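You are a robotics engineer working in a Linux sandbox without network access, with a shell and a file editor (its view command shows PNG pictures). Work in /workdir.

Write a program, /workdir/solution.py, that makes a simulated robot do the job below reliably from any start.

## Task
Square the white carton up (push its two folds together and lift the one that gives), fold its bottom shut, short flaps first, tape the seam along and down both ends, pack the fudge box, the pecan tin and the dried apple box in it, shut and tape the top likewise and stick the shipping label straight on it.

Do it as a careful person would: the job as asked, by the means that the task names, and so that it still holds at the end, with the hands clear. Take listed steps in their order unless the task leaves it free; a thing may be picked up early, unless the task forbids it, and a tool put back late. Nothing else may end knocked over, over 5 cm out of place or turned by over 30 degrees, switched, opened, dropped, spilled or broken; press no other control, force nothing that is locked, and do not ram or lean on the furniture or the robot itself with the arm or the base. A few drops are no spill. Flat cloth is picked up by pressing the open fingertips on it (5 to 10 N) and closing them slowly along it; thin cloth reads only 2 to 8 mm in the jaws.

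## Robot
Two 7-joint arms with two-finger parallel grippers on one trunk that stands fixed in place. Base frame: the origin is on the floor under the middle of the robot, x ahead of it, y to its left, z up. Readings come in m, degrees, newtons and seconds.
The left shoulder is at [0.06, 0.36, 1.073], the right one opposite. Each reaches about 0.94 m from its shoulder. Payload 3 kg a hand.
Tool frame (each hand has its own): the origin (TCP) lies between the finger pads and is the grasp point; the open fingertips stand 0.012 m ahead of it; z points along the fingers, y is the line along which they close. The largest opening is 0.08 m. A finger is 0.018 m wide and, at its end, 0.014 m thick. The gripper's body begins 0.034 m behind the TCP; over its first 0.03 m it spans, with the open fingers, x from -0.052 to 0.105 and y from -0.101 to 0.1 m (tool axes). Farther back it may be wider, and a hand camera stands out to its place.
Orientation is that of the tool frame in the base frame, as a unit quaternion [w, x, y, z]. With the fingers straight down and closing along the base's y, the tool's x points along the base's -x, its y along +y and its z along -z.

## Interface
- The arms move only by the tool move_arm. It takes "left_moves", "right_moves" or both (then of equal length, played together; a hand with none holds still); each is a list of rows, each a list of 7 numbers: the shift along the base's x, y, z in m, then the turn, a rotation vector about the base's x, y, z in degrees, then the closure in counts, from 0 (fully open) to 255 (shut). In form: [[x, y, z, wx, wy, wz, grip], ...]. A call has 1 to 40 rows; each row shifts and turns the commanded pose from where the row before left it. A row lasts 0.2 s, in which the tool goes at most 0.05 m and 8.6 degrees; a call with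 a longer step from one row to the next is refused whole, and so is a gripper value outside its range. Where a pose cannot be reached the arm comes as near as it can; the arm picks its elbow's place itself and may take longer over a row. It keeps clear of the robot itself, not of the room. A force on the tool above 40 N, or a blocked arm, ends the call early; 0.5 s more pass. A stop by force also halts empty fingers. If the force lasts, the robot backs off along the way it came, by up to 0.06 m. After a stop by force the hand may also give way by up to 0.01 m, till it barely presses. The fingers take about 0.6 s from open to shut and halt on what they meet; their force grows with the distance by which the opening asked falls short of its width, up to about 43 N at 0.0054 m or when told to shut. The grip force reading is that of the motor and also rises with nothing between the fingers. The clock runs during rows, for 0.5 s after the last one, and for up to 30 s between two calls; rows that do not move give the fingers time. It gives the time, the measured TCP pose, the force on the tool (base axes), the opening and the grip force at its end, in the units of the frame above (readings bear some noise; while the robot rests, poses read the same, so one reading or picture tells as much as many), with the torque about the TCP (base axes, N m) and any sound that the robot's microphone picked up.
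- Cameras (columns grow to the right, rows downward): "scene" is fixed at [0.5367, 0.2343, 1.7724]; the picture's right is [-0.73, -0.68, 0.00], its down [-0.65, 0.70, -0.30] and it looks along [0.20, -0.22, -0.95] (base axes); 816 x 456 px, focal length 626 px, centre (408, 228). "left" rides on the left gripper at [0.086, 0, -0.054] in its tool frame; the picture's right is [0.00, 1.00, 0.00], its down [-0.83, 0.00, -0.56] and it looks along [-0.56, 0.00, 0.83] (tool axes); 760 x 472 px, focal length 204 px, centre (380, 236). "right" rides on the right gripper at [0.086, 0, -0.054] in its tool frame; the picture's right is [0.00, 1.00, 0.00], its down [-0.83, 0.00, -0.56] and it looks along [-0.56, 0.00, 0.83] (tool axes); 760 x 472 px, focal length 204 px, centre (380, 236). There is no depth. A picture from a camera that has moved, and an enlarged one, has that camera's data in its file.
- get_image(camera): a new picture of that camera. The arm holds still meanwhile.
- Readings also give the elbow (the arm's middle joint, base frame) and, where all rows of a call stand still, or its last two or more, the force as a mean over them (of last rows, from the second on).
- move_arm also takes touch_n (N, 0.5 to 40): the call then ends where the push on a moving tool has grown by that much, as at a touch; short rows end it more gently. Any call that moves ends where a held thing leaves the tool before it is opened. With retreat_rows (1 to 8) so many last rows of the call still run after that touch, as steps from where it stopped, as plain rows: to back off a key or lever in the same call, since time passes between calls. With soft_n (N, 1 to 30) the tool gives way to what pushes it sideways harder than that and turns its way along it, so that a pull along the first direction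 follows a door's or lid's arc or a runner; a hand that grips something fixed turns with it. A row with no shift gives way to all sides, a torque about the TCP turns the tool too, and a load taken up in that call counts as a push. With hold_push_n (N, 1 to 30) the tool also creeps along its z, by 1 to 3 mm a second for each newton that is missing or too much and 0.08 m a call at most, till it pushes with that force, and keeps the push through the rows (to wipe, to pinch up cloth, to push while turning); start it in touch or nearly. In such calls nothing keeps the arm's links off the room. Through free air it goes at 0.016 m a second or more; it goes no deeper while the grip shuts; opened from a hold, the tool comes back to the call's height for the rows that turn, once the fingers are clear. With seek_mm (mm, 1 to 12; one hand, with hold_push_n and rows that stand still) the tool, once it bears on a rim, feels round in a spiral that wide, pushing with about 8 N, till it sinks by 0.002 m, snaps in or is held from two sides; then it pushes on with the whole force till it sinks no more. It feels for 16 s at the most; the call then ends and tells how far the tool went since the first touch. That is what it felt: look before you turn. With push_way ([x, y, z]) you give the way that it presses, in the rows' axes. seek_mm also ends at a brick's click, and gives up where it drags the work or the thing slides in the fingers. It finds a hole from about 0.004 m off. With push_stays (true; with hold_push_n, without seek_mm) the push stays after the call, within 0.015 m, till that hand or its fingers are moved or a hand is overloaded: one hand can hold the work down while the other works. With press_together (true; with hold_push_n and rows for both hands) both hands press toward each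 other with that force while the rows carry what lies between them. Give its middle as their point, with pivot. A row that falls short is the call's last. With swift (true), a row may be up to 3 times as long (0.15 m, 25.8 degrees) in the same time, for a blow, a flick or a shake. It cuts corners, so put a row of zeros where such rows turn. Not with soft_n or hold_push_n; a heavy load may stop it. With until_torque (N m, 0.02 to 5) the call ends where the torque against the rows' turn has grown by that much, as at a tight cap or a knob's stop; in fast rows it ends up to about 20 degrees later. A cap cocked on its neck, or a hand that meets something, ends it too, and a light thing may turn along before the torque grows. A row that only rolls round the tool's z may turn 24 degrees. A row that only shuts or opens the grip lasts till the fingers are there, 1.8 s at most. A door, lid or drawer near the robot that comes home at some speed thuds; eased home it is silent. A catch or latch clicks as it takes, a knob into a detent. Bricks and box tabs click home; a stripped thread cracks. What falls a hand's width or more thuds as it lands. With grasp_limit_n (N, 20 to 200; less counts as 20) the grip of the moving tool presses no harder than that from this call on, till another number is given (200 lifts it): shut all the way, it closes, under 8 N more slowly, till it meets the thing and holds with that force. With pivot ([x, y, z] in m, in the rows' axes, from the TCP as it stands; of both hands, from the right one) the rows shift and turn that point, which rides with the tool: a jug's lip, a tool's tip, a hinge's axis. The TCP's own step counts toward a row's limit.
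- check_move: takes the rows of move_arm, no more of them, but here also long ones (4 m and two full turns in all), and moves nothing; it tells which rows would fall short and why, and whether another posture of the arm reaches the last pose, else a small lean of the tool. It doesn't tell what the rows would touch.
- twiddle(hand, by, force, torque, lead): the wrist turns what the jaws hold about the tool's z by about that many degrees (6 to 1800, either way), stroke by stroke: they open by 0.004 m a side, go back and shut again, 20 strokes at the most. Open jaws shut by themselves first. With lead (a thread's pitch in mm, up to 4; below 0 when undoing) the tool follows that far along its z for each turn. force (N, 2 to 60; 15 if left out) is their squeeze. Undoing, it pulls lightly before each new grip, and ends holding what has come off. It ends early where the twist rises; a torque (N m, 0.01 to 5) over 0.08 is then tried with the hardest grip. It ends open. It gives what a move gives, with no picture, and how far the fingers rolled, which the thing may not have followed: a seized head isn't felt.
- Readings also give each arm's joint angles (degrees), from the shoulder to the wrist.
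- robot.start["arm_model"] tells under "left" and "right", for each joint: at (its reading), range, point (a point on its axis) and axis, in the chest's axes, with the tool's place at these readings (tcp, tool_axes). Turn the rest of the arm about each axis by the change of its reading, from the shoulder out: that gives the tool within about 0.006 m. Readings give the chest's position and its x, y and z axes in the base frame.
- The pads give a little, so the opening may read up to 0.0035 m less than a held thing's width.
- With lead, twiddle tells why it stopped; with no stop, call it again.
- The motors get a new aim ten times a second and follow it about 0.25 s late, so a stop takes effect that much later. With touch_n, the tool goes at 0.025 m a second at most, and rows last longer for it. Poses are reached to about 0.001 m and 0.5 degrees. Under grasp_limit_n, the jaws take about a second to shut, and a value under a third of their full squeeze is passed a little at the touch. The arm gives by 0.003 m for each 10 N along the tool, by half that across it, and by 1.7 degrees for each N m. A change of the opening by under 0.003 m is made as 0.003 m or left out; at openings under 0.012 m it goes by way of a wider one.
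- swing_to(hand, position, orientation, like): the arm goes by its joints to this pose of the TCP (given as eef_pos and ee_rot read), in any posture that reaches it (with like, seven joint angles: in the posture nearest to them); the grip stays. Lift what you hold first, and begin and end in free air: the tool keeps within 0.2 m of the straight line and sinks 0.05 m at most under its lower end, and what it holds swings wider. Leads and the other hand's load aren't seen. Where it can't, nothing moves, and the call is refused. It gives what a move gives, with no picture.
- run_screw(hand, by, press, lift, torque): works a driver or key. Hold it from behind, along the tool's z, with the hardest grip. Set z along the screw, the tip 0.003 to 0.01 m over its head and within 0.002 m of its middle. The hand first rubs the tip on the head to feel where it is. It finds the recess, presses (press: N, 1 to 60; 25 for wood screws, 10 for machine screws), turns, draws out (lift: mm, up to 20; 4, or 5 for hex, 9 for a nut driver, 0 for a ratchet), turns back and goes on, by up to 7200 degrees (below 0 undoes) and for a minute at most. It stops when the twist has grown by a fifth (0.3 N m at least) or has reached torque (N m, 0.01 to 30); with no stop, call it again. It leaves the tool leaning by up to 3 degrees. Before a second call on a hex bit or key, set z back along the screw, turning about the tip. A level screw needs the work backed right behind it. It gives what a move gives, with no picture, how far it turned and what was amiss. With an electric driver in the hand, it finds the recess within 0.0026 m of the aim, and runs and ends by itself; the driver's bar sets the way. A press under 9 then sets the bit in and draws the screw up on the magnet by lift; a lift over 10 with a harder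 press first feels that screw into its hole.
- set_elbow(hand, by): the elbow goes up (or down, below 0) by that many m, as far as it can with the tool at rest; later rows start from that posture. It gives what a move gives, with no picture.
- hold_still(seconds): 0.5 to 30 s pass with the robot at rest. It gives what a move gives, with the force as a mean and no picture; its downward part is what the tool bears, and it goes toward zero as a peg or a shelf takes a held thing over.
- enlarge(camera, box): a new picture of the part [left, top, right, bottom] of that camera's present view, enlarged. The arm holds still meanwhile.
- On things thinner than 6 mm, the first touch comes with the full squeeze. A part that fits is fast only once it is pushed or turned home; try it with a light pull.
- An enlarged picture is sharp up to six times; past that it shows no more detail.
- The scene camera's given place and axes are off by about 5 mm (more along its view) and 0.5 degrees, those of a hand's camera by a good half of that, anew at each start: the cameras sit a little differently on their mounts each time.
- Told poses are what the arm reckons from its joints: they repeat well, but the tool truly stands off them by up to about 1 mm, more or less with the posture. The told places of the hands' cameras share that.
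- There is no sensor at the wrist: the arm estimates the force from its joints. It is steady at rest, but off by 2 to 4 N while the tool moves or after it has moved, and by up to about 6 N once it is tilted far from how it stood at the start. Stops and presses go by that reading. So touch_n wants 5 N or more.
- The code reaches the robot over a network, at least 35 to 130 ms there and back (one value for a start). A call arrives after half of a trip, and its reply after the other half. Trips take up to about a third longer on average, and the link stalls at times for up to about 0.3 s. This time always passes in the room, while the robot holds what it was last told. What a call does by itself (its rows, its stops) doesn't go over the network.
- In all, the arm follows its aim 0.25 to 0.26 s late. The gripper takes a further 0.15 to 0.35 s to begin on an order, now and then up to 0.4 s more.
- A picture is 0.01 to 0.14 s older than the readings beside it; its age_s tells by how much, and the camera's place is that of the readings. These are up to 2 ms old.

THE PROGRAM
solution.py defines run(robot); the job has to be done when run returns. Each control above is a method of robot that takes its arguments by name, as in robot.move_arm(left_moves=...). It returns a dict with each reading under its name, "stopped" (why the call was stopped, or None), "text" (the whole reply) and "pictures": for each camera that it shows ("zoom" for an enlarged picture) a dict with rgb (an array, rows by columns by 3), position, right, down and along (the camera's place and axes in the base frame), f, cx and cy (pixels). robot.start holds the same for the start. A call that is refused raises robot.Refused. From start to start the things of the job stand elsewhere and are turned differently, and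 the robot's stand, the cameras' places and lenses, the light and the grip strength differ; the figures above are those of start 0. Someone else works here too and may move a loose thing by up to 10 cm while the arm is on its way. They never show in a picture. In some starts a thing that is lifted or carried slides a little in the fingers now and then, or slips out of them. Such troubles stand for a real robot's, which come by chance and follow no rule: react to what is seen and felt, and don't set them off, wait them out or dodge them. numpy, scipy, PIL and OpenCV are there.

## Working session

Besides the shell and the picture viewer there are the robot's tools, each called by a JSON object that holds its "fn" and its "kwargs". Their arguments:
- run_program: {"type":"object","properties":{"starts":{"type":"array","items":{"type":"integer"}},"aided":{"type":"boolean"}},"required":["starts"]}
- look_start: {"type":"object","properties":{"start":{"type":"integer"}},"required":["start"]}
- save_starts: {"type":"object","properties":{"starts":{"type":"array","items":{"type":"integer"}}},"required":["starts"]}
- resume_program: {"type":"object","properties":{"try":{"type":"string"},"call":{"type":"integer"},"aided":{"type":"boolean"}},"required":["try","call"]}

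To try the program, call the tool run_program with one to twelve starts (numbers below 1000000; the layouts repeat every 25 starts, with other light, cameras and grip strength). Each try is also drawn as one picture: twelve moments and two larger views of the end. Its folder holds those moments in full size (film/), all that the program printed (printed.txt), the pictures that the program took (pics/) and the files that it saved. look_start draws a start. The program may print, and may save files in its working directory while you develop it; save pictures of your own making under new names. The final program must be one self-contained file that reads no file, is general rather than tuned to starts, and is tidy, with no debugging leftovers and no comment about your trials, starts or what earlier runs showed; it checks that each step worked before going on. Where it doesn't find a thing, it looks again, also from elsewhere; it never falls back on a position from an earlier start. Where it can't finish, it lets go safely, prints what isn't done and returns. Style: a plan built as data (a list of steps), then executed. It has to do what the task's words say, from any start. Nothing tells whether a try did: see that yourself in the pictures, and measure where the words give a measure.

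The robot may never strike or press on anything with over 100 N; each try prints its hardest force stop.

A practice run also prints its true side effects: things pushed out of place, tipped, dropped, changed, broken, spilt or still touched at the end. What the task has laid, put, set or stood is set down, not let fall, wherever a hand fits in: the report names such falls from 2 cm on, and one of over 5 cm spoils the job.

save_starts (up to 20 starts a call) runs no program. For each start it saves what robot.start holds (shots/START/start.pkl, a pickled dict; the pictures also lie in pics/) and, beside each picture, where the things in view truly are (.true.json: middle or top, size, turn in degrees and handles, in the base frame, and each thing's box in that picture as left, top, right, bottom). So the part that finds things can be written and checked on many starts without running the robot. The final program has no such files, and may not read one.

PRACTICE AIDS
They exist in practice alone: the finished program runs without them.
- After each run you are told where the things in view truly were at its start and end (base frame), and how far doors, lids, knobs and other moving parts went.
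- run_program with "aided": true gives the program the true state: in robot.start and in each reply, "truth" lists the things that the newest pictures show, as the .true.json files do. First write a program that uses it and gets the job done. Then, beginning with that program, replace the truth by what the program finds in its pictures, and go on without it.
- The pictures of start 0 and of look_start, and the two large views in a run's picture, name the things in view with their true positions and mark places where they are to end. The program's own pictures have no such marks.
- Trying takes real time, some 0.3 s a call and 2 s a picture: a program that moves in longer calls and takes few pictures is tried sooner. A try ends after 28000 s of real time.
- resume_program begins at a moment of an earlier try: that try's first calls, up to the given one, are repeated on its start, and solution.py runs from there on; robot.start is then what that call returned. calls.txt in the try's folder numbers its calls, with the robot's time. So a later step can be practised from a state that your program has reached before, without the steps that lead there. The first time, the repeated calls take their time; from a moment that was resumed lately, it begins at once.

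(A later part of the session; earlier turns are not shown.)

```bash
cd /workdir && wc -l src/*.py && cat src/d_hand.py
```

```text
   438 src/a_base.py
   559 src/b_see.py
   231 src/c_poses.py
   398 src/d_hand.py
   465 src/e_job.py
    49 src/f_run.py
  2140 total


# ---------------------------------------------------------------- getting about, looking, and moving loose things

Hold = namedtuple("Hold", "name hand grasp")
NOWHERE = np.empty((0, 3))


class Handling:
    """What the steps of the job have in common."""

    def __init__(self, robot):
        self.rig = Rig(robot)
        self.scene = Scene(self.rig)
        self.station = self.gun_home = self.held = None
        self.lost, self.outcomes, self.views = set(), [], {}

    def travel(self, place, goals, height=0.28, then=None, direct=False):
        """Take the hands to their goals over the top of everything."""
        paths = {hand: over(place.inverse.pose(self.rig.aim[hand]), goal, height) for hand, goal in goals.items()}
        self.rig.fly(place, paths, then, direct)

    def go_home(self, *hands):
        """Take the hands to where they overlook the carton, elbows out."""
        rig = self.rig
        goals = {hand: self.station.pose(HOME[hand]) for hand in hands}
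        goals = {hand: goal for hand, goal in goals.items() if np.linalg.norm(goal.p - rig.aim[hand].p) > 0.002}
        if goals:
            self.travel(BASE, goals, 0.2)
        for hand, goal in goals.items():
            rig.settle(hand, rig.arms[hand].solve(goal, ELBOW_OUT, 60, keep_elbow=True)[0])

    def make_way(self, hand, pose):
        """Take the other hand aside if this one is to come near its half of the table."""
        if hand * self.station.local(pose.p)[1] < 0.1:
            self.travel(BASE, {-hand: SURVEY[-hand].moved((-0.15, -0.2 * hand, 0))})

    def lookouts(self):
        """Ever more pictures of the table, from one place after another."""
        views = []
        if self.station:
            self.travel(self.station, PEERING)
            views += self.scene.look(*HANDS)
        for x, y, apart, z in ((0, 0, 0, 0), (0.05, -0.08, 0, 0), (-0.05, 0.1, 0, 0.05), (-0.15, 0, 0.25, 0)):
            self.travel(BASE, {hand: pose.moved((x, y + hand * apart, z)) for hand, pose in SURVEY.items()})
            views += self.scene.look(*HANDS)
            yield views

    def observe(self, *guesses, hands=HANDS):
        """Look at the carton with free hands and tell how it is, starting from guesses."""
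        scene = self.scene
        self.go_home(*hands)
        views = scene.look(*hands)
        if not scene.seek_carton(views, guesses or [scene.carton, *self.outcomes]):
            self.lost.add(CARTON)
            raise Trouble("the carton is not where it should be")
        self.views, self.outcomes = dict(zip(hands, views)), []
        return scene.carton

    # -------- after a mishap

    def let_go(self):
        """Set down what is held and take both hands off the work."""
        rig = self.rig
        for _ in range(3):
            if self.held:
                with suppress(Trouble):
                    rig.grip([self.held.hand], 0)
                    self.set_down(self.scene.things[self.held.name].place)
        if self.held:
            self.lose()
        for hand in HANDS:
            with suppress(Trouble):
                rig.grip([hand], min(OPEN, rig.opening(hand) + 0.02))
                if rig.aim[hand].p[2] < 0.27:
                    rig.move(BASE, {hand: [rig.aim[hand].backed(0.045)]}, 0.015)
            with suppress(Trouble):
                rig.shift(hand, max(0, 0.3 - rig.aim[hand].p[2]) * Z)

    def lose(self):
        self.lost.add(self.held.name)
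        self.held = None

    def recover(self):
        """See how the carton is now, and find what has been lost."""
        scene = self.scene
        if CARTON in self.lost:
            self.search(CARTON, scene.seek_lost_carton)
        elif self.station:
            self.observe()
        for name in list(self.lost):
            self.search(name, partial(scene.seek, name, lost=True))

    def search(self, name, seek):
        if not any(map(seek, self.lookouts())):
            raise Trouble(f"the {name} is not to be found")
        self.lost.remove(name)
        self.observe()

    def sight(self, name, *hands):
        """Look at a thing where it is thought to be and tell how it lies."""
        if not self.scene.seek(name, self.scene.look(*hands)):
            self.lost.add(name)
            raise Trouble(f"the {name} is not where it should be")
        return self.scene.things[name]

    # -------- choosing grasps and places

    def feasible(self, hand, pose, chart):
        """Whether the hand can take a pose near the table, whose heights the chart gives."""
        return clears(pose, chart) and self.rig.arms[hand].reaches(pose)

    def holds(self, thing, neat):
        """The feasible ways to take a thing, best first. A neat one serves for packing it or taping with it."""
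        teams, barred = [[LEFT], [RIGHT]] if thing.name == GUN else [[RIGHT, LEFT]], 0
        if neat and thing.name == GUN:
            teams = [[LEFT]] if self.station.local(thing.pose(GUN_GRASP).p)[1] > 0.1 else []
        elif neat:
            barred = ON_FLAPS * footprint(self.station.point(block((-0.135, 0.135), (-0.2, 0.2), [0])))
            teams = [[hand for hand in teams[0] if self.rig.arms[hand].slack(self.station.pose(packing(0.03 * hand, 0.2, 0))) > 0.008]]
        charts = [np.maximum(self.scene.heights([thing.name], margin), barred) for margin in (0.015, 0.005)[not neat:]]
        return (Hold(thing.name, hand, grasp) for hands, chart, grasp in product(teams, charts, grasps(thing, neat)) for hand in hands
                if self.feasible(hand, thing.pose(grasp), chart))

    def onward(self, hold, neat, spot):
        """The poses that follow the hover over a thing, which is to be used or set down at the spot."""
        thing = self.scene.things[hold.name]
        pose = thing.pose(hold.grasp)
        if neat and hold.name == GUN:
            return [pose, *(passing()[:1] if thing.stance else self.poise())]
        return [pose, *over(pose, spot.pose(hold.grasp), 0.1)] if spot else [pose]

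    def poise(self):
        """The poses for raising the gun beside the carton: far from the table's edge, and turned so that the elbow can swing."""
        chart, under = self.scene.heights(but=[GUN, CARTON], margin=0.02), lattice(((-0.04, 0.04), (-0.02, 0.22), (0, 0)), 0.02)
        spots = [self.station.shifted(x, 0.19, -25) for x in (0.11, 0.08, 0.05, 0.02)]
        spot = min(spots, key=lambda spot: cells(chart, spot.point(under)).max())
        return [spot.pose(rolling(0, z, slant)) for z, slant in ((0.045, 55), (self.scene.carton.rim + 0.06, 44))]

    def choose_hold(self, name, neat=False, spot=None):
        """The best way to take a thing that the arm can go through with, if there is one."""
        rig, chart = self.rig, self.scene.heights(but=[name], margin=0)
        for hold in islice(self.holds(self.scene.things[name], neat), 30):
            then = self.onward(hold, neat, spot)
            if ((not spot or self.feasible(hold.hand, then[-1], chart))
                    and rig.route(hold.hand, over(rig.aim[hold.hand], hovering(then[0])), then)[1] < EASY):
                return hold
        return None

    def free_spot(self, hold, room):
        """The nearest place out of the way where a thing can be set down and taken again neatly, or failing that, taken in any way."""
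        (name, hand, grasp), scene, rig = hold, self.scene, self.rig
        thing, arm, room = scene.things[name], rig.arms[hand], [self.station.point(WORK_ROOM), room]
        if name != GUN:
            room.append(hand_points(scene.things[GUN].pose(GUN_GRASP)))
        limit, inland = cv2.erode(ceiling(np.vstack(room)), np.ones((5, 5))), depth(scene.table) > 0.02
        chart, crowded = (scene.heights(but=[name], margin=margin) for margin in (0.01, 0.01 if name == GUN else 0.04))
        spots = [Place(x, y, thing.yaw + turn) for x, y, _ in GRID[::4, ::4][(inland & (crowded == 0) & (limit > 0))[::4, ::4]]
                 for turn in (range(-180, 180, 20) if name == GUN else range(-90, 91, 30))]
        roof = thing.resting(BASE).roof()
        makeshift = None
        for spot in sorted(spots, key=lambda spot: spot.distance(thing) + 0.001 * abs(spot.yaw - thing.yaw)):
            top, pose = spot.point(roof), spot.pose(grasp)
            if (arm.slack(pose) > 0 and cells(inland, top).mean() > 0.93 and not cells(crowded, top).any() and not pokes(top, limit)
                    and self.feasible(hand, pose, chart) and rig.route(hand, [hovering(pose)], [pose], direct=True)[1] < EASY):
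                if any(self.handy(later, spot) for later in self.holds(thing.resting(spot), neat=True)):
                    return spot
                if not makeshift and spot.distance(arm.shoulder) < 0.72 and spot.distance(thing) + 0.001 * abs(spot.yaw - thing.yaw) > 0.08:
                    makeshift = spot
        if not makeshift:
            raise Trouble(f"there is no room for the {name}")
        return makeshift

    def handy(self, hold, spot):
        """Whether the hold is well within reach when the thing lies at the spot, and turned to suit the wrist."""
        arm, pose = self.rig.arms[hold.hand], spot.pose(hold.grasp)
        twist = wrap(bearing(pose.R[:, 0]) - bearing(pose.p - arm.shoulder))
        return arm.slack(pose) > 0.02 and (-85 < twist < -40 if hold.name == GUN else abs(twist - 30 * hold.hand) < 45)

    # -------- taking and setting down

    def approach(self, name, neat=False, spot=None):
        """Come down close over a thing that is seen to lie still, and tell how to take it."""
        rig, things, hand = self.rig, self.scene.things, None
        for _ in range(4):
            thing, hold = things[name], self.choose_hold(name, neat, spot)
            if not hold:
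                raise Trouble(f"the {name} can't be reached")
            if hand == -hold.hand:
                self.go_home(hand)
            hand, then = hold.hand, self.onward(hold, neat, spot)
            self.make_way(hand, then[0])
            self.travel(BASE, {hand: hovering(then[0])}, then={hand: then})
            if self.lies_still(thing, hand):
                rig.move(things[name], {hand: [hold.grasp.backed(0.025).moved(0.01 * Z)] * 3}, 0.02)
                if self.scene.confirms(name, self.scene.look(hand)):
                    return hold
        raise Trouble(f"the {name} does not stay in its place")

    def lies_still(self, thing, hand):
        seen = self.sight(thing.name, *HANDS if thing.askew else [hand])
        turn = wrap(seen.yaw - thing.yaw, thing.period)
        if seen.stance == thing.stance:
            self.scene.things[thing.name] = seen.turned_to(thing.yaw + turn)
        return seen.stance == thing.stance and seen.place.distance(thing) < 0.012 and abs(turn) < 12

    def check_held(self):
        name, hand, _ = self.held
        if self.rig.opening(hand) < 0.012:
            self.lose()
            raise Trouble(f"the {name} is not in the hand")

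    def take(self, hold, neat=True):
        (name, hand, grasp), rig = hold, self.rig
        thing = self.scene.things[name]
        if name == GUN:
            self.gun_home = self.gun_home or thing.place
        rig.move(thing, {hand: [grasp.backed(0.025), grasp]}, 0.007)
        self.held = hold
        rig.move(thing, {hand: [grasp.jaws(0)] * (1 if neat else 8)}, grasp_limit_n=200 if name == GUN else 20)
        self.check_held()
        if neat and abs(rig.opening(hand) - (np.ptp(HANDLE[:, 1]) if name == GUN else thing.size[1])) > 0.015:
            self.lose()
            raise Trouble(f"the {name} is askew in the hand")
        rig.shift(hand, 0.02 * Z, 0.01)

    def carry(self, goal):
        """Take what is held to a pose of the hand, as low as the things on the way allow; the heavy gun goes round the carton."""
        (name, hand, grasp), start = self.held, self.rig.aim[self.held.hand]
        roof, chart = self.scene.things[name].resting(BASE).roof(), self.scene.heights(but=[name], margin=0.02)
        bulk = np.vstack([(np.vstack([roof, roof * (1, 1, 0)]) - grasp.p) @ grasp.R, HAND_POINTS])
        for height, bend in product(sweep(0.05, 0.5, 0.01), (0, 0.05, 0.1) if name == GUN else [0]):
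            way = [pose.moved(max(0, height - pose.p[2]) * Z).jaws(0) for pose in (start, goal)]
            if bend:
                straight = between(*way)
                way.insert(1, straight[len(straight) // 2].moved(bend * Y))
            points = np.vstack([bulk @ pose.R.T + pose.p for pose in way[:1] + line(way)])
            if (points[:, 2] > cells(chart, points) + 0.025).all():
                break
        self.rig.fly(BASE, {hand: way + [goal.jaws(0)]}, direct=name == GUN)
        self.check_held()

    def lower(self, pose):
        """Bring what is held down to the pose, or only till it meets something; tell whether it got there."""
        rig, hand = self.rig, self.held.hand
        with suppress(Trouble):
            rig.move(BASE, {hand: [pose.jaws(0)]}, 0.005, touch_n=20)
        return rig.pose(hand).p[2] < pose.p[2] + 0.008

    def set_down(self, spot):
        self.check_held()
        (name, hand, grasp), rig = self.held, self.rig
        self.carry(spot.pose(grasp.moved(0.045 * Z)))
        landed = self.lower(spot.pose(grasp.moved(0.0015 * Z)))
        rig.grip([hand], grasp.w)
        self.held, self.scene.things[name] = None, self.scene.things[name].resting(spot)
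        if not landed:
            self.lost.add(name)
            raise Trouble(f"the {name} has not come down flat")
        rig.move(spot, {hand: [grasp.moved(0.03 * Z), grasp.moved(0.11 * Z)]}, 0.03)

    def transfer(self, name, room=NOWHERE, spot=None):
        """Move a thing to the spot, or else to a handy place outside the room."""
        hold = self.approach(name, spot=spot)
        spot = spot or self.free_spot(hold, room)
        self.take(hold, neat=False)
        self.set_down(spot)
        self.go_home(hold.hand)
        self.go_home(*HANDS)

    def make_handy(self, name, room=NOWHERE):
        """See to it that a thing lies outside the room and can be taken neatly."""
        for _ in range(3):
            if not pokes(self.scene.things[name].roof(), ceiling(room)) and self.choose_hold(name, neat=True):
                return
            self.uncover(name, room)
            self.transfer(name, room)

    def uncover(self, name, room):
        """If a thing can't be taken, part it from its neighbours."""
        scene, thing = self.scene, self.scene.things[name]
        around = thing.place.point(lattice(((-0.12, 0.12), (-0.12, 0.12), (0, 0)), 0.015))
        beside = pokes(scene.carton.place.point(LID), ceiling(around)) and not scene.carton.lying and not scene.carton.holds(thing)
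        if beside and not self.choose_hold(name):
            self.slide(self.place_off(thing))
        for other in sorted((scene.things[other] for other in LOOSE if other != name), key=thing.place.distance):
            if (thing.place.distance(other) < 0.2 and not scene.carton.holds(other)
                    and not self.choose_hold(name) and self.choose_hold(other.name)):
                self.transfer(other.name, np.vstack([room, around]))
        if name == GUN and not self.choose_hold(name):
            self.shove_gun()

    # -------- shifting the carton

    def pinch(self, *hands):
        self.rig.grip(hands, 0, grasp_limit_n=200)
        if not all(0.0015 < self.rig.opening(hand) < 0.007 for hand in hands):
            raise Trouble("the flap is not between the fingers")

    def place_off(self, thing):
        """The place farthest from the thing that the carton can be slid to."""
        carton, chart = self.scene.carton, self.scene.heights(but=[CARTON, *self.scene.contents()], margin=0)
        bare = (chart == 0) & (depth(self.scene.table) > 0.01)
        places = [carton.place.shifted(x, y) for x, y, _ in lattice(((-0.03, 0.09), (-0.15, 0.15), (0, 0)), 0.03)]
        return max((place for place in places
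                    if all(cells(bare, carton.place.toward(place, part).point(LID)).all() for part in (0.5, 1))
                    and all(self.feasible(side, place.pose(sliding(side, carton, 0.03, 70)), chart) for side in HANDS)),
                   key=thing.place.distance, default=carton.place)

    def slide(self, goal):
        """Take the standing carton between both hands and slide it to the goal."""
        rig, carton, start = self.rig, self.scene.carton, self.scene.carton.place
        way, chart = [start.toward(goal, part) for part in sweep(0, 1, 0.2)], self.scene.heights(but=[CARTON, *self.scene.contents()])
        tilts = both(lambda side: next((tilt for tilt in (79, 70) if all(
            clears(place.pose(sliding(side, carton, 0.02, tilt)), chart, 0.015) for place in way)), 60))

        def poses(*gaps_and_lifts):
            return both(lambda side: [sliding(side, carton, gap, tilts[side]).moved(lift * Z) for gap, lift in gaps_and_lifts])

        steps, held = ((0.04, 0.07), (0.03, 0.02), (0.01, 0)), poses((-0.007, 0.004))
        self.outcomes = [carton.at(goal)]
        rig.fly(start, poses(steps[0]), poses(*steps), direct=True)
        rig.move(start, poses(*steps), 0.02)
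        rig.move(start, poses((0, 0), (-0.007, 0)), 0.004)
        if carton.spread:
            self.pinch(*HANDS)
        rig.move(BASE, both(lambda side: [place.pose(held[side][0]) for place in way]), 0.012)
        rig.move(goal, poses((-0.007, 0), (0, 0)), 0.004)
        rig.grip(HANDS, rig.aim[LEFT].w)
        rig.move(goal, poses(*steps[::-1]), 0.02)
        self.observe(carton.at(goal))

    def centre(self):
        """See to it that the standing carton is at the station."""
        for _ in range(2):
            carton = self.scene.carton
            if self.station.distance(carton) > 0.025 or abs(carton.yaw - self.station.yaw) > 8:
                self.slide(self.station)

    # -------- righting a fallen gun

    def shove_gun(self):
        """Tip the gun off its edge if it stands on one and that can be done, or else draw it nearer, so that it is left with room."""
        rig, scene, gun = self.rig, self.scene, self.scene.things[GUN]
        chart, whole = scene.heights(but=[GUN], margin=0.005), scene.heights(margin=0)
        leeway = np.minimum(depth((chart == 0) & scene.table), 0.01)
        for choices in (toppling(gun) if gun.stance > 1 else [], drawing(gun, rig.arms[LEFT].shoulder)):
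            strokes = [stroke for _, some in sorted(choices, key=lambda choice: -cells(leeway, choice[0]).sum()) for stroke in some]
            for stroke, hand in product(strokes, HANDS):
                if (clears(stroke[0], whole) and all(self.feasible(hand, pose, chart) for pose in stroke)
                        and rig.route(hand, over(rig.aim[hand], stroke[0]), stroke)[1] < EASY):
                    self.make_way(hand, stroke[0])
                    self.travel(BASE, {hand: stroke[0].moved(0.04 * Z)}, then={hand: stroke})
                    self.lost.add(GUN)
                    rig.move(BASE, {hand: stroke}, 0.007)
                    self.recover()
                    return
        self.lost.add(GUN)
        raise Trouble("the tape gun can't be got at")

    def roll_gun_over(self):
        """Hold the gun up, and let the right hand roll it round by the end of its handle."""
        rig, gun = self.rig, self.scene.things[GUN]
        left, turn = passing()[0], [passing(roll)[1] for roll in sweep(0, -180, 30)]
        self.make_way(LEFT, left)
        self.take(self.approach(GUN, neat=True))
        self.carry(left)
        self.travel(BASE, {RIGHT: turn[0].backed(0.045).jaws(0.06)}, then={RIGHT: turn})
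        rig.move(BASE, {RIGHT: [turn[0].jaws(0.06)]}, 0.015)
        self.lost.add(GUN)
        self.hand_over(LEFT, 0.07)
        rig.move(BASE, {RIGHT: turn})
        rig.move(BASE, {LEFT: [left.jaws(0.06)]}, 0.015)
        self.hand_over(RIGHT, 0.045)
        self.make_way(LEFT, left)
        self.held, self.scene.things[GUN] = Hold(GUN, LEFT, GUN_GRASP), gun._replace(stance=0)
        self.set_down(gun.place.shifted(0, -2 * GUN_GRASP.p[1]))
        self.recover()

    def hand_over(self, giver, distance):
        rig = self.rig
        rig.grip([-giver], 0, grasp_limit_n=200)
        if rig.opening(-giver) < 0.015:
            raise Trouble("the tape gun is not in the other hand")
        rig.grip([giver], 0.06)
        rig.move(BASE, {giver: [rig.aim[giver].backed(distance)]}, 0.02)

    def ready_gun(self):
        """See to it that the gun lies on its proper side, handy and out of the way."""
        for _ in range(4):
            if self.scene.things[GUN].stance > 1:
                self.shove_gun()
                continue
            self.make_handy(GUN, self.station.point(WORK_ROOM))
            if not self.scene.things[GUN].stance:
                return
            self.roll_gun_over()
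        raise Trouble("the tape gun does not lie on its proper side")
```

```bash
cd /workdir && cat src/c_poses.py
```

```text
# ---------------------------------------------------------------- hand poses, in the frames of the things

SURVEY = {LEFT: Pose(vec(0.66, 0.52, 0.42), lean(LEFT, 34), OPEN), RIGHT: Pose(vec(0.66, -0.2, 0.42), lean(RIGHT, 34), OPEN)}
HOME = {LEFT: Pose(vec(0.05, 0.25, 0.3), lean(LEFT, 65), OPEN), RIGHT: Pose(vec(-0.07, -0.25, 0.3), lean(RIGHT, 65), OPEN)}
PEERING = {side: Pose(vec(0, side * 0.18, 0.3), lean(side, 40), OPEN) for side in HANDS}
SQUARE = 72
FOLD = (LENGTH + WIDTH) / 2
# While the carton rises: its shear, the squeeze, and the lean and height of the left hand.
RISE = np.array([(2, 0.009, 15, 0.003), (7, 0.009, 15, 0.003), (10, 0.008, 15, 0.003), (16, 0.005, 19, 0.005),
                 (25, 0.004, 25, 0.007), (40, 0.003, 35, 0.0125), (55, 0.002, 45, 0.022), (70, 0.002, 55, 0.03),
                 (80, 0.001, 62, 0.035), (90, 0.0005, 62, 0.035)])
DRAGGING = tip_at(vec(0, -0.025, 0.006), lean(LEFT, 0), 0, 0.07)
GUN_GRASP = Pose(vec(-0.084, -0.0256, 0.035), reaching(30), 0.06)
UNDER_GUN = vec(0, 0.23, 0)
LABEL_LINE = -0.028
PACKING_TILT = 12
# Where along the carton each of the goods had best lie, and where the hand fits in, upright or dipped sideways.
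PACKING_ORDER = {FUDGE: -0.05, TIN: 0.04, APPLE: -0.05}
SLOTS = [(y, 0) for y in sweep(-0.05, 0.05, 0.01)] + [(side * y, side * 20) for side in HANDS for y in (0.037, 0.046, 0.055)]


def both(path):
    return {side: path(side) for side in HANDS}


def gun_grasps(gun, neat):
    """Poses for taking the gun by its handle as it lies on either side at the origin, best first, clear of its side plate."""
    roll, pitch = GUN_RESTS[gun.stance]
    slants = [(0, 0, (0, 30))] if neat else product(
        (0, 12, -12), (-0.018 if roll else 0.004, -0.035, -0.07), ((180, -8), (180, 20), (0, 30), (0, 5)))
    return [Pose(GUN_GRASP.p * (1, cos(roll), 1) + offset * X, rot(X, dip) @ rot(Z, turn) @ reaching(tilt), GUN_GRASP.w).turned(rot(Y, pitch))
            for dip, offset, (turn, tilt) in slants]


def grasps(thing, neat):
    """Poses for taking a thing that rests at the origin, best first. Jaws that close askew turn it to their line."""
    if thing.name == GUN:
        return gun_grasps(thing, neat)
    length, width, height = thing.size
    spare, rolls, tilts = max(0, length - width) / 2, (0, 12, -12, 22, -22, 30, -30), (PACKING_TILT, 0, 25, 38, -12, 50)
    slants = [(0, 0, PACKING_TILT, 0)] if neat else [
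        *product([0], rolls, tilts, sorted({0, -spare, spare}, key=abs)),
        *product((28, -28), rolls, tilts, [0]),
        *product((40, -40, 47, -47), (0, 12, -12), (50, 60), [-spare])]
    turns = sorted(range(0, 360, max(15, thing.period)), key=lambda turn: abs(wrap(thing.yaw + turn + 20)))
    return [Pose(vec(offset, 0, height - (0 if neat else 0.005)), rot(Z, skew) @ rot(X, roll) @ reaching(tilt),
                 OPEN if skew else min(width + 0.022, OPEN)).turned(rot(Z, turn)) for skew, roll, tilt, offset in slants for turn in turns]


def hovering(pose):
    return pose.moved(0.11 * Z).jaws(OPEN)


def packing(y, z, dip):
    return Pose(vec(-0.012, y, z), rot(X, dip) @ reaching(PACKING_TILT), 0)


def squaring(shear, slide, gap=0):
    """Both hands at the folds of a rising carton, in the frame it had when flat."""
    squeeze, tilt, height = (np.interp(shear, RISE[:, 0], column) for column in RISE.T[1:])
    slid = slide * max(0, 1 - cos(shear) / cos(40))
    inset = (height * cos(shear) / sin(shear) if shear > 30 else 0) - BOARD * sin(shear)
    foot = FOLD - slid - inset - squeeze + gap
    head = FOLD - LENGTH - slid - WIDTH * cos(shear) - BOARD * sin(shear) + squeeze - gap
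    return {LEFT: tip_at(vec(0, foot, height), lean(LEFT, tilt), PAD, 0.03),
            RIGHT: tip_at(vec(0, head, 0.0035 + 0.146 * sin(shear)), lean(RIGHT, 20), PAD, 0.03)}


def locking(angle, gap=0):
    """The shut left fingers as they fold in the near short flap of the squared, lying carton."""
    along, normal = vec(-cos(angle), -sin(angle), 0), vec(-sin(angle), cos(angle), 0)
    R = rot(Z, max(15, (angle - 30) * 0.62)) @ lean(LEFT, 72)
    corners = block((-PAD, PAD), (-FINGER, FINGER), [0]) @ R.T
    point = vec(-0.0455, LENGTH / 2, 0.095) + 0.06 * along + normal * (BOARD + gap - (corners @ normal).min())
    return tip_at(point, R, 0, 0)


def lifting(rim, angle, opening, lift=0):
    """The left hand on the upper flap of a lying carton that is turned up by the angle."""
    half = (rim + FLAP) / 2
    pinch = Pose(vec(SIDE - BOARD / 2, 0.06, half - 0.011), lean(LEFT, 40), opening).turned(rot(Y, angle - 90))
    return pinch.moved(Z * (SIDE * cos(angle) + half * sin(angle) + lift))


def clasping(side, angle, squeeze, lift=0):
    """A hand on an end wall of the carton that is turned from its flaps onto its side by the angle."""
    point = rot(Y, angle) @ vec(-0.05, side * (END - squeeze), 0.06) + Z * (SIDE * sin(angle) + 0.09 * cos(angle) + lift)
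    roll = rot(Y, angle - 75)
    return tip_at(point + PAD * roll @ Z, roll @ lean(side, 81), PAD, 0.02)


def pushing_in(side, rim, angle, gap=0):
    """Fingertips on the outside of a short flap."""
    along, normal = vec(0, -side * sin(angle), cos(angle)), vec(0, side * cos(angle), sin(angle))
    R = lean(side, 70)
    gap += BOARD + max(0, -2 * PAD * R[:, 0] @ normal)
    point = vec(0, side * LENGTH / 2, rim - 0.003) + along * np.interp(angle, (-65, 0), (0.056, 0.036)) + gap * normal
    return tip_at(point, R, -PAD, 0.05)


def pushing_out(side, rim, angle, gap=0):
    """Fingertips on the inside of a short flap that is folded out by the angle."""
    along, normal = vec(0, side * sin(angle), cos(angle)), vec(0, -side * cos(angle), sin(angle))
    point = vec(0, side * LENGTH / 2, rim - 0.005) + 0.058 * along + normal * (gap + 0.006 * cos(min(90, 3 * angle)))
    return tip_at(point, lean(side, 20), -PAD, 0.04)


def bridging(rim, y, z):
    """The open left hand, with a finger over each short flap."""
    return tip_at(vec(0.005, y, rim + z), rot(Z, 180) @ reaching(18), -PAD, OPEN)


def pinching(side, carton, angle, opening, tilt, out=0):
    """The left hand on the end of the far long flap, or the right one on that of the near one."""
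    hinge = vec(side * WIDTH / 2, side * (0.096 + out - WIDTH / 2 * cos(carton.shear)), carton.rim + 0.0005)
    return Pose(vec(side * BOARD / 2, 0, 0.058), lean(side, tilt), opening).turned(rot(Y, -side * angle)).moved(hinge)


def holding(rim, z, opening, out=0):
    """The right hand over the end of the seam, with a finger on each long flap."""
    return tip_at(vec(0, -0.085 - out, rim + z), lean(RIGHT, 55), -PAD, opening)


def backing(carton, z, gap=0.003):
    """The right fingertips behind the end wall."""
    return Place(0, -END - gap, carton.shear - 90).pose(tip_at((carton.rim + z) * Z, lean(RIGHT, 55), PAD, 0.07))


def sliding(side, carton, gap, tilt=79):
    """A hand on a long flap of the spread carton, or on an end wall of another; it has hold where the gap is below zero."""
    if carton.spread:
        return pinching(side, carton, carton.far if side == LEFT else carton.near, 0.04 * (gap >= 0), 72, max(0, gap))
    return tip_at(vec(0, side * (END + gap), carton.rim - 0.014), lean(side, tilt), PAD, 0.06)


def nudging(rim, half, offset, side, angle, gap=0, lift=0):
    """Shut fingers against a wall near its corner, for turning the carton on the spot."""
    R = lean(LEFT, 25) if side == LEFT else rot(Z, -30) @ lean(RIGHT, 35)
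    normal = side * rot(Z, angle) @ X
    along = np.cross(Z, normal)
    tips = block((-PAD, PAD), (-FINGER, FINGER), (-0.008, TIP)) @ R.T
    point = normal * (half + gap - (tips @ normal).min()) + along * (offset - tips.mean(0) @ along)
    return Pose(point + Z * (rim + lift - 0.022 - tips[:, 2].min()), R, 0)


def rolling(y, z, slant):
    """The hand that has the gun's roller at (0, y, z) and its handle slanted to the left from upright."""
    axes = np.column_stack([vec(0, -sin(slant), -cos(slant)), vec(0, -cos(slant), sin(slant)), -X])
    return GUN_GRASP.jaws(0).moved(-ROLLER).turned(axes).moved(vec(0, y, z))


def passing(roll=0):
    """The left hand as it holds the gun up, and the right one at the handle's end, rolled round it."""
    left = Place(0.67, -0.18, -30).pose(rolling(0, 0.11, 10))
    axes = left.R @ GUN_GRASP.R.T
    end = vec(HANDLE[0, 0] + 0.008, *HANDLE.mean(axis=0)[1:])
    return left, Pose(left.p + axes @ (end - GUN_GRASP.p), axes @ rot(X, roll) @ reaching(90), 0)


def toppling(gun):
    """For each side that the gun can be tipped onto from its edge, the proper one first: where it would lie, and strokes that do it."""
    parts, proper = gun.resting(BASE).solids(), sin(GUN_RESTS[gun.stance][0])
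    marks = [0.095 * Z] + [middle for middle in (part.mean(axis=0) for part in parts) if middle[2] > 0.1]
    return [(gun.place.point(np.vstack(parts) @ rot(X, 90 * side) + 0.04 * side * Y),
             [[gun.place.pose(Pose(mark + side * y * Y, rot(Z, turn) @ reaching(tilt), 0)) for y in (-0.06, 0.75 * mark[2] - 0.04)]
              for mark, tilt, turn in product(marks, (20, 40, 60, 80), range(0, 360, 30))]) for side in (proper, -proper)]


def drawing(gun, shoulder):
    """For each way that leads toward the shoulder: where the gun would lie, and strokes that press on its roll and draw it there."""
    middle = gun.solids([ROLL])[0].mean(axis=0)
    place, z = Place(*middle[:2], bearing(middle - shoulder)), middle[2] + (0.042 if gun.stance > 1 else 0.018)
    presses = [place.pose(tip_at(vec(-inset, 0, z), reaching(tilt) @ rot(Z, spin), 0 if spin else -PAD * (tilt > 25), 0 if spin else 0.02))
               for inset, spin in (product([0.012], (0, 90, -90)) if gun.stance > 1 else product((0.02, 0.038), [0]))
               for tilt in range(0, 50, 7)]
    shifts = [rot(Z, place.yaw + turn) @ vec(-0.11, 0, 0) for turn in sorted(range(-80, 81, 20), key=abs)]
    return [(gun.roof() + shift, [[press.moved(0.022 * Z), press, press.moved(shift)] for press in presses]) for shift in shifts]


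def nipping(x, z, opening=0, pitch=42):
    """Jaws above one another that point along x and down by the pitch."""
    return Pose(vec(x, 0, z), reaching(90 - pitch) @ rot(Z, 90), opening)


def peeling(x, z, opening=0):
    """The jaws at the free edge of the label on its feeder, shifted by x and z."""
    return nipping(LABEL[0, 0] + x, LABEL[0, 2] + z, opening)


def sticking(y, z, opening=0, pitch=35):
    """The right hand with the label, over the near half of the lid."""
    return nipping(y, ON_BOTTOM + z, opening, pitch).turned(rot(Z, 90)).moved(LABEL_LINE * X)


def dabbing(y, z, opening=0.04):
    """The left fingertips over the label on the lid."""
    return tip_at(vec(LABEL_LINE, y, ON_BOTTOM + z), lean(LEFT, 40), -PAD, opening)


def clears(pose, chart, margin=0.003):
    """Whether the hand stays above the heights of the chart."""
    points = hand_points(pose)
    return (points[:, 2] > cells(chart, points) + margin).all()


def ceiling(points):
    """A chart of how high a thing may stand without meeting the points."""
    chart = np.ones(GRID.shape[:2], np.float32)
    np.minimum.at(chart.reshape(-1), cells(np.arange(chart.size).reshape(chart.shape), points), points[:, 2])
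    return cv2.erode(chart, np.ones((5, 5)))


def pokes(points, limit):
    """Whether any of the points stands higher than the chart allows."""
    return (cells(limit, points) < points[..., 2] + 0.003).any(axis=-1)


LID = lattice(((-SIDE, SIDE), (-END, END), (ON_BOTTOM, ON_BOTTOM)), 0.015)
# How low the carton and the hands come around the place where it is worked on.
WORK_ROOM = np.vstack([[rot(Z, turn) @ (0.133, 0, 0) for turn in range(0, 360, 6)]] + [lattice((xs, ys, (z, z)), 0.015) for xs, ys, z in [
    ((-0.1, 0.1), (-0.12, 0.12), 0.0),
    ((-0.12, 0.12), (-0.12, 0.12), 0.06),
    ((-0.1, 0.1), (-0.19, 0.19), 0.05),
    ((-0.08, 0.08), (-0.21, 0.21), 0.015),
    ((-0.06, 0.08), (-0.26, 0.26), 0.067),
    ((-0.12, -0.06), (-0.26, 0.26), 0.045),
    ((-0.24, -0.14), (-0.22, -0.12), 0.03),
    ((0.14, 0.22), (0.12, 0.22), 0.05),
]])
```

```bash
cd /workdir && grep -n "def " src/e_job.py && sed -n '/def slot/,/def fold_short_flaps\|def lay_label\|-------- label/p' src/e_job.py | head -90; sed -n 1,140p src/b_see.py
```

```text
8:    def survey(self):
21:    def choose_station(self):
46:    def squaring_place(self):
59:        def room(place):
63:        def cost(place):
77:    def drag(self, goal):
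89:    def clear_table(self):
102:    def square_up(self):
129:    def stand_up(self):
147:    def lay_down(self):
166:    def spin(self):
190:    def fold_short_flaps(self):
216:    def fold_long_flaps(self):
221:        def seize(side, angle):
228:        def bend(sides, first, last, step=5):
231:        def release(side):
253:    def spread_short_flaps(self):
266:    def spread_long_flaps(self):
273:        def clear(side, angle, opening, *shifts):
290:    def taped(self, side):
297:    def hold_shut(self):
312:    def feel(self, place, poses, direction, force):
322:    def roll_tape(self):
327:        def at(y, z, slant):
358:    def tape_half(self):
372:    def return_gun(self):
380:    def slot(self, thing):
397:    def packed(self, thing):
400:    def pack(self, name):
420:    def labelled(self):
427:    def lay_label(self):
457:    def press_label(self):
    def slot(self, thing):
        """The hand's pose for letting go of a thing low in the carton, clear of what is in it, and how the thing then lies."""
        (_, width, height), place, arm = thing.size, self.scene.carton.place, self.rig.arms[self.held.hand]
        chart, choices = self.scene.heights(but=[thing.name, CARTON, "clutter"], margin=0), []
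        for y, dip in SLOTS:
            lands = y + height * sin(dip)
            packed = thing.resting(place.shifted(packing(y, 0, dip).p[0], lands))
            under = np.maximum(cells(chart, packed.roof()), FLOOR)
            touching = under.max() + height * cos(dip) + width / 2 * abs(sin(dip))
            points = hand_points(place.pose(packing(y, 0, dip).jaws(width + 0.012)))
            z = max(touching + 0.003 * (dip == 0), 0.047 if dip else 0.071, (cells(chart, points) - points[:, 2]).max() + 0.003)
            cost = 30 * (z - touching) + 200 * max(0, under.max() + height - 0.087) + (under < under.max() - 0.005).mean()
            cost += 500 * max(0, 0.004 - arm.slack(place.pose(packing(y, 0.2, dip))))
            choices.append((cost + 0.01 * abs(dip) + 5 * abs(lands - PACKING_ORDER[thing.name]), y, z, dip, packed._replace(lift=under.max())))
        _, y, z, dip, packed = min(choices)
        return packing(y, z, dip), packed

    def packed(self, thing):
        return self.scene.carton.holds(thing) and thing.roof()[:, 2].max() < ON_BOTTOM - 0.005

    def pack(self, name):
        rig, scene = self.rig, self.scene
        if self.packed(scene.things[name]):
            return
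        self.make_handy(name)
        self.centre()
        self.take(self.approach(name, neat=True))
        (down, packed), place, hand = self.slot(scene.things[name]), scene.carton.place, self.held.hand
        above = down.moved((0.13 + packed.size[2] - down.p[2]) * Z)
        self.carry(place.pose(above))
        rig.move(place, {hand: [down.moved(0.045 * Z)]}, 0.02)
        self.lower(place.pose(down))
        loose = down.jaws(packed.size[1] + 0.012)
        rig.grip([hand], loose.w)
        self.held, scene.things[name] = None, packed
        rig.move(place, {hand: [loose.moved((0.22 - down.p[2]) * Z)]}, 0.025)
        if not self.packed(self.sight(name, hand)):
            raise Trouble(f"the {name} is not down in the carton")
        self.observe()

    def labelled(self):
        """Whether the last look showed the label over the near half of the tape, its edge along the seam."""
        xs, ys = sweep(-0.018, 0.018, 0.001), sweep(-0.045, 0.02, 0.004)
        bare = self.views[RIGHT].shows(TAPE, self.scene.carton.place.point(block(xs, ys, [ON_BOTTOM + 0.002])))
        covered = np.ptp(xs) * (~bare).reshape(len(xs), -1).mean(axis=0)
        return covered.min() > 0.012 and abs(np.polyfit(ys, covered, 1)[0]) < sin(10)

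    def lay_label(self):


# ---------------------------------------------------------------- the things

WHITE, RED, PURPLE, BLUE, GREEN, YELLOW, ORANGE, SLATE, DARK, HIDDEN = range(10)
TAPE = (YELLOW, ORANGE)
TABLE_HUE = (0.6, -0.12)
# A colour's hue is (log red/green, log blue/green).
HUES = [(WHITE, (0.02, -0.05)), (RED, TABLE_HUE), (PURPLE, (0.47, 0.6)), (BLUE, (-0.3, 0.4)), (GREEN, (-0.5, -0.5)),
        (YELLOW, (0.3, -1.1)), (YELLOW, (0.15, -0.75)), (ORANGE, (0.5, -0.75)), (SLATE, (-0.11, 0.15))]


def votes(pro, neutral=()):
    """For each colour, how it speaks for a thing being at a pixel."""
    table = -np.ones(HIDDEN + 1, np.float32)
    table[[HIDDEN, *neutral]] = 0
    table[list(pro)] = 1
    return table


CARTON, FUDGE, TIN, APPLE, GUN, FEEDER = "carton", "fudge box", "pecan tin", "dried apple box", "tape gun", "label feeder"
GOODS = {FUDGE: (0.1, 0.052, 0.036), TIN: (0.056, 0.056, 0.062), APPLE: (0.085, 0.05, 0.04)}
LOOSE = (*GOODS, GUN)
BODY = {name: [block((-0.5, 0.5), (-0.5, 0.5), (0, 1)) * size] for name, size in GOODS.items()}
# The gun's frame has its origin under the roll's hub and x along the handle; the feeder's is that of its label.
HANDLE = block((-0.183, -0.056), (-0.0366, -0.0146), (0.012, 0.046))
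ROLLER = vec(0.112, -0.0596, 0.029)
ROLL = drum(0.006, 0, 0.053, (0, 0.058))
GUN_BODY = [HANDLE, ROLL, drum(*ROLLER[:2], 0.012, (0, 0.058))]
TAPE_SPAN = np.vstack([block([x], [y], (0.005, 0.053)) for x, y in ((0.046, 0.035), (0.121, -0.052))])
SIDE_PLATE = np.array([(-0.067, -0.042, 0), (-0.067, 0.017, 0), (0.038, 0.017, 0), (0.114, -0.055, 0), (0.105, -0.064, 0)])
LABEL = block((-0.057, 0.057), (-0.038, 0.038), [0.075])
FEEDER_BODY = [block((-0.033, 0.085), (-0.06, 0.06), (0, 0.075)), LABEL]
# A stance is a way in which a thing can rest: how it is tipped over, and the turn after which it looks the same.
FLAT = np.eye(3)
BOX_STANCES = [(FLAT, 180), (rot(X, 90), 180), (rot(X, 90) @ rot(Z, 90), 180)]
# The gun may also lie on its other side, its belly, its back or its nose: so far rolled round its handle, and pitched.
GUN_RESTS = [(0, 0), (180, -4), (90, -7), (-90, -20), (-90, 49)]
# layers: (convex solids, colour votes) to match in pictures; body: blocks to keep clear of; mirrors: faces that may show any colour.
Kind = namedtuple("Kind", "layers body stances mirrors", defaults=[()])
KINDS = {
    GUN: Kind([([HANDLE, drum(0.006, 0, 0.036, [0.058])], votes([BLUE], [WHITE, SLATE, DARK, *TAPE])),
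               ([*GUN_BODY, TAPE_SPAN], votes([BLUE, *TAPE], [WHITE, SLATE, DARK]))],
              GUN_BODY, [(rot(Y, pitch) @ rot(X, roll), 360) for roll, pitch in GUN_RESTS], [SIDE_PLATE]),
    FUDGE: Kind([(BODY[FUDGE], votes([PURPLE], [WHITE, SLATE, DARK]))], BODY[FUDGE], BOX_STANCES),
    TIN: Kind([([drum(0, 0, 0.028, (0, 0.062))], votes([GREEN, YELLOW], [WHITE, DARK, ORANGE]))],
              BODY[TIN], [(FLAT, 1), (rot(X, 90), 180)]),
    APPLE: Kind([(BODY[APPLE], votes([YELLOW], [WHITE, DARK, ORANGE]))], BODY[APPLE], BOX_STANCES),
    FEEDER: Kind([(FEEDER_BODY, votes([SLATE, DARK], [WHITE, BLUE])), ([LABEL], 2 * votes([WHITE]))], FEEDER_BODY, [(FLAT, 360)]),
}


class Placed:
    """What has a place on the table as its first three fields."""

    @property
    def place(self):
        return Place(*self[:3])

    def at(self, place, **changes):
        return self._replace(**place._asdict(), **changes)


class Thing(Placed, namedtuple("Thing", "x y yaw lift roll pitch stance name")):
    """A loose thing: its place, how far it is raised and tilted by what it rests on, and the number of its stance."""

    @classmethod
    def flat(cls, name, place):
        return cls(*place, 0, 0, 0, 0, name)

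    @property
    def period(self):
        return KINDS[self.name].stances[self.stance][1]

    @property
    def size(self):
        kind = KINDS[self.name]
        return np.ptp(np.vstack(kind.body) @ kind.stances[self.stance][0].T, axis=0)

    @property
    def askew(self):
        return bool(self.roll or self.pitch)

    def resting(self, place):
        return self.at(place, lift=0, roll=0, pitch=0)

    def turned_to(self, yaw):
        """The same thing, told by another of the turns in which it looks alike."""
        roll, pitch, _ = rot(Z, self.yaw - yaw) @ (self.roll, self.pitch, 0)
        return self._replace(yaw=yaw, roll=roll, pitch=pitch)

    def pose(self, pose):
        """A pose that is given for the thing at rest at the origin, where the thing is now."""
        middle = Z * self.size[2] / 2
        return self.place.pose(pose.moved(-middle).turned(rot(X, self.roll) @ rot(Y, self.pitch)).moved(middle + self.lift * Z))

    def tipped(self, pose):
        """A pose that is given for the thing lying flat at the origin, as it is when the thing rests there in its stance."""
        kind = KINDS[self.name]
        R, body = kind.stances[self.stance][0], np.vstack(kind.body)
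        middle = Z * body[:, 2].max() / 2
        return pose.moved(-middle).turned(R).moved(-Z * ((body - middle) @ R[2]).min())

    def solids(self, parts=None):
        frame = self.pose(self.tipped(Pose(0 * Z, FLAT, 0)))
        return [part @ frame.R.T + frame.p for part in parts or KINDS[self.name].body]

    def mirrors(self):
        faces = KINDS[self.name].mirrors
        return faces and self.solids(faces)

    def roof(self):
        """Points all over the thing's top."""
        spans = [np.transpose([part.min(axis=0), part.max(axis=0)]) for part in self.at(BASE).solids()]
        return self.place.point(np.vstack([lattice((xs, ys, (top, top)), 0.012) for xs, ys, (_, top) in spans]))


LENGTH, WIDTH, FLAP, BOARD = 0.22, 0.15, 0.075, 0.0035
END, SIDE = LENGTH / 2 + BOARD, WIDTH / 2 + BOARD
ON_FLAPS, ON_BOTTOM, FLOOR = 0.176, 0.1035, 0.005
# The outline of a finger as its hand's camera sees it, in tool axes from the pad's face.
FINGER_OUTLINE = np.array([(-PAD, 0, -0.0056), (-PAD, 0.009, -0.0056), (PAD, 0.009, -0.0056), (PAD, 0.009, 0.0089), (PAD, 0, 0.0089),
                           (PAD, FINGER, 0.0089), (PAD, FINGER, -0.0056), (PAD, 0.0265, -0.0236)])
PANEL = block((-1, 1), (0, 1), (0, 1))
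EDGES = np.array([((u, v, 0.7), X) for v in (0, 1) for u in sweep(-0.875, 0.875, 0.125)]
                 + [((u, v, 0.7), Y) for u in (-1, 1) for v in sweep(0.125, 0.875, 0.125)])
# An edge that two panels share counts once.
OWN_EDGES = np.array([[(index % 4 < 2 or abs(u) < 1) and (index < 4 or v > 0) for u, v, _ in EDGES[:, 0]] for index in range(8)])
# Changes to try in fitting: shifts, a turn, turns that leave one end wall where it is, the shear, and each flap.
CARTON_STEPS = np.insert(np.diag((0.005, 0.005, 1.5, 3, 5, 5, 5, 5)), [3], [(side * 0.006, 0, 3, -3, 0, 0, 0, 0) for side in HANDS], 0)
DOUBT = vec(0, 0, 1.5, 1.5, 0.45, 0.45, 0.45, 0.45)
CARD_VOTES = votes([WHITE, ORANGE], [DARK, SLATE, PURPLE, GREEN, YELLOW, BLUE])


class Carton(Placed, namedtuple("Carton", "x y yaw shear near far left right rim lying")):
    """The carton: its place, the angle of its corners, how far each flap at its mouth is folded in,
    the height of their hinges when it stands, and whether it lies with its mouth toward -x."""

    @property
    def spread(self):
```

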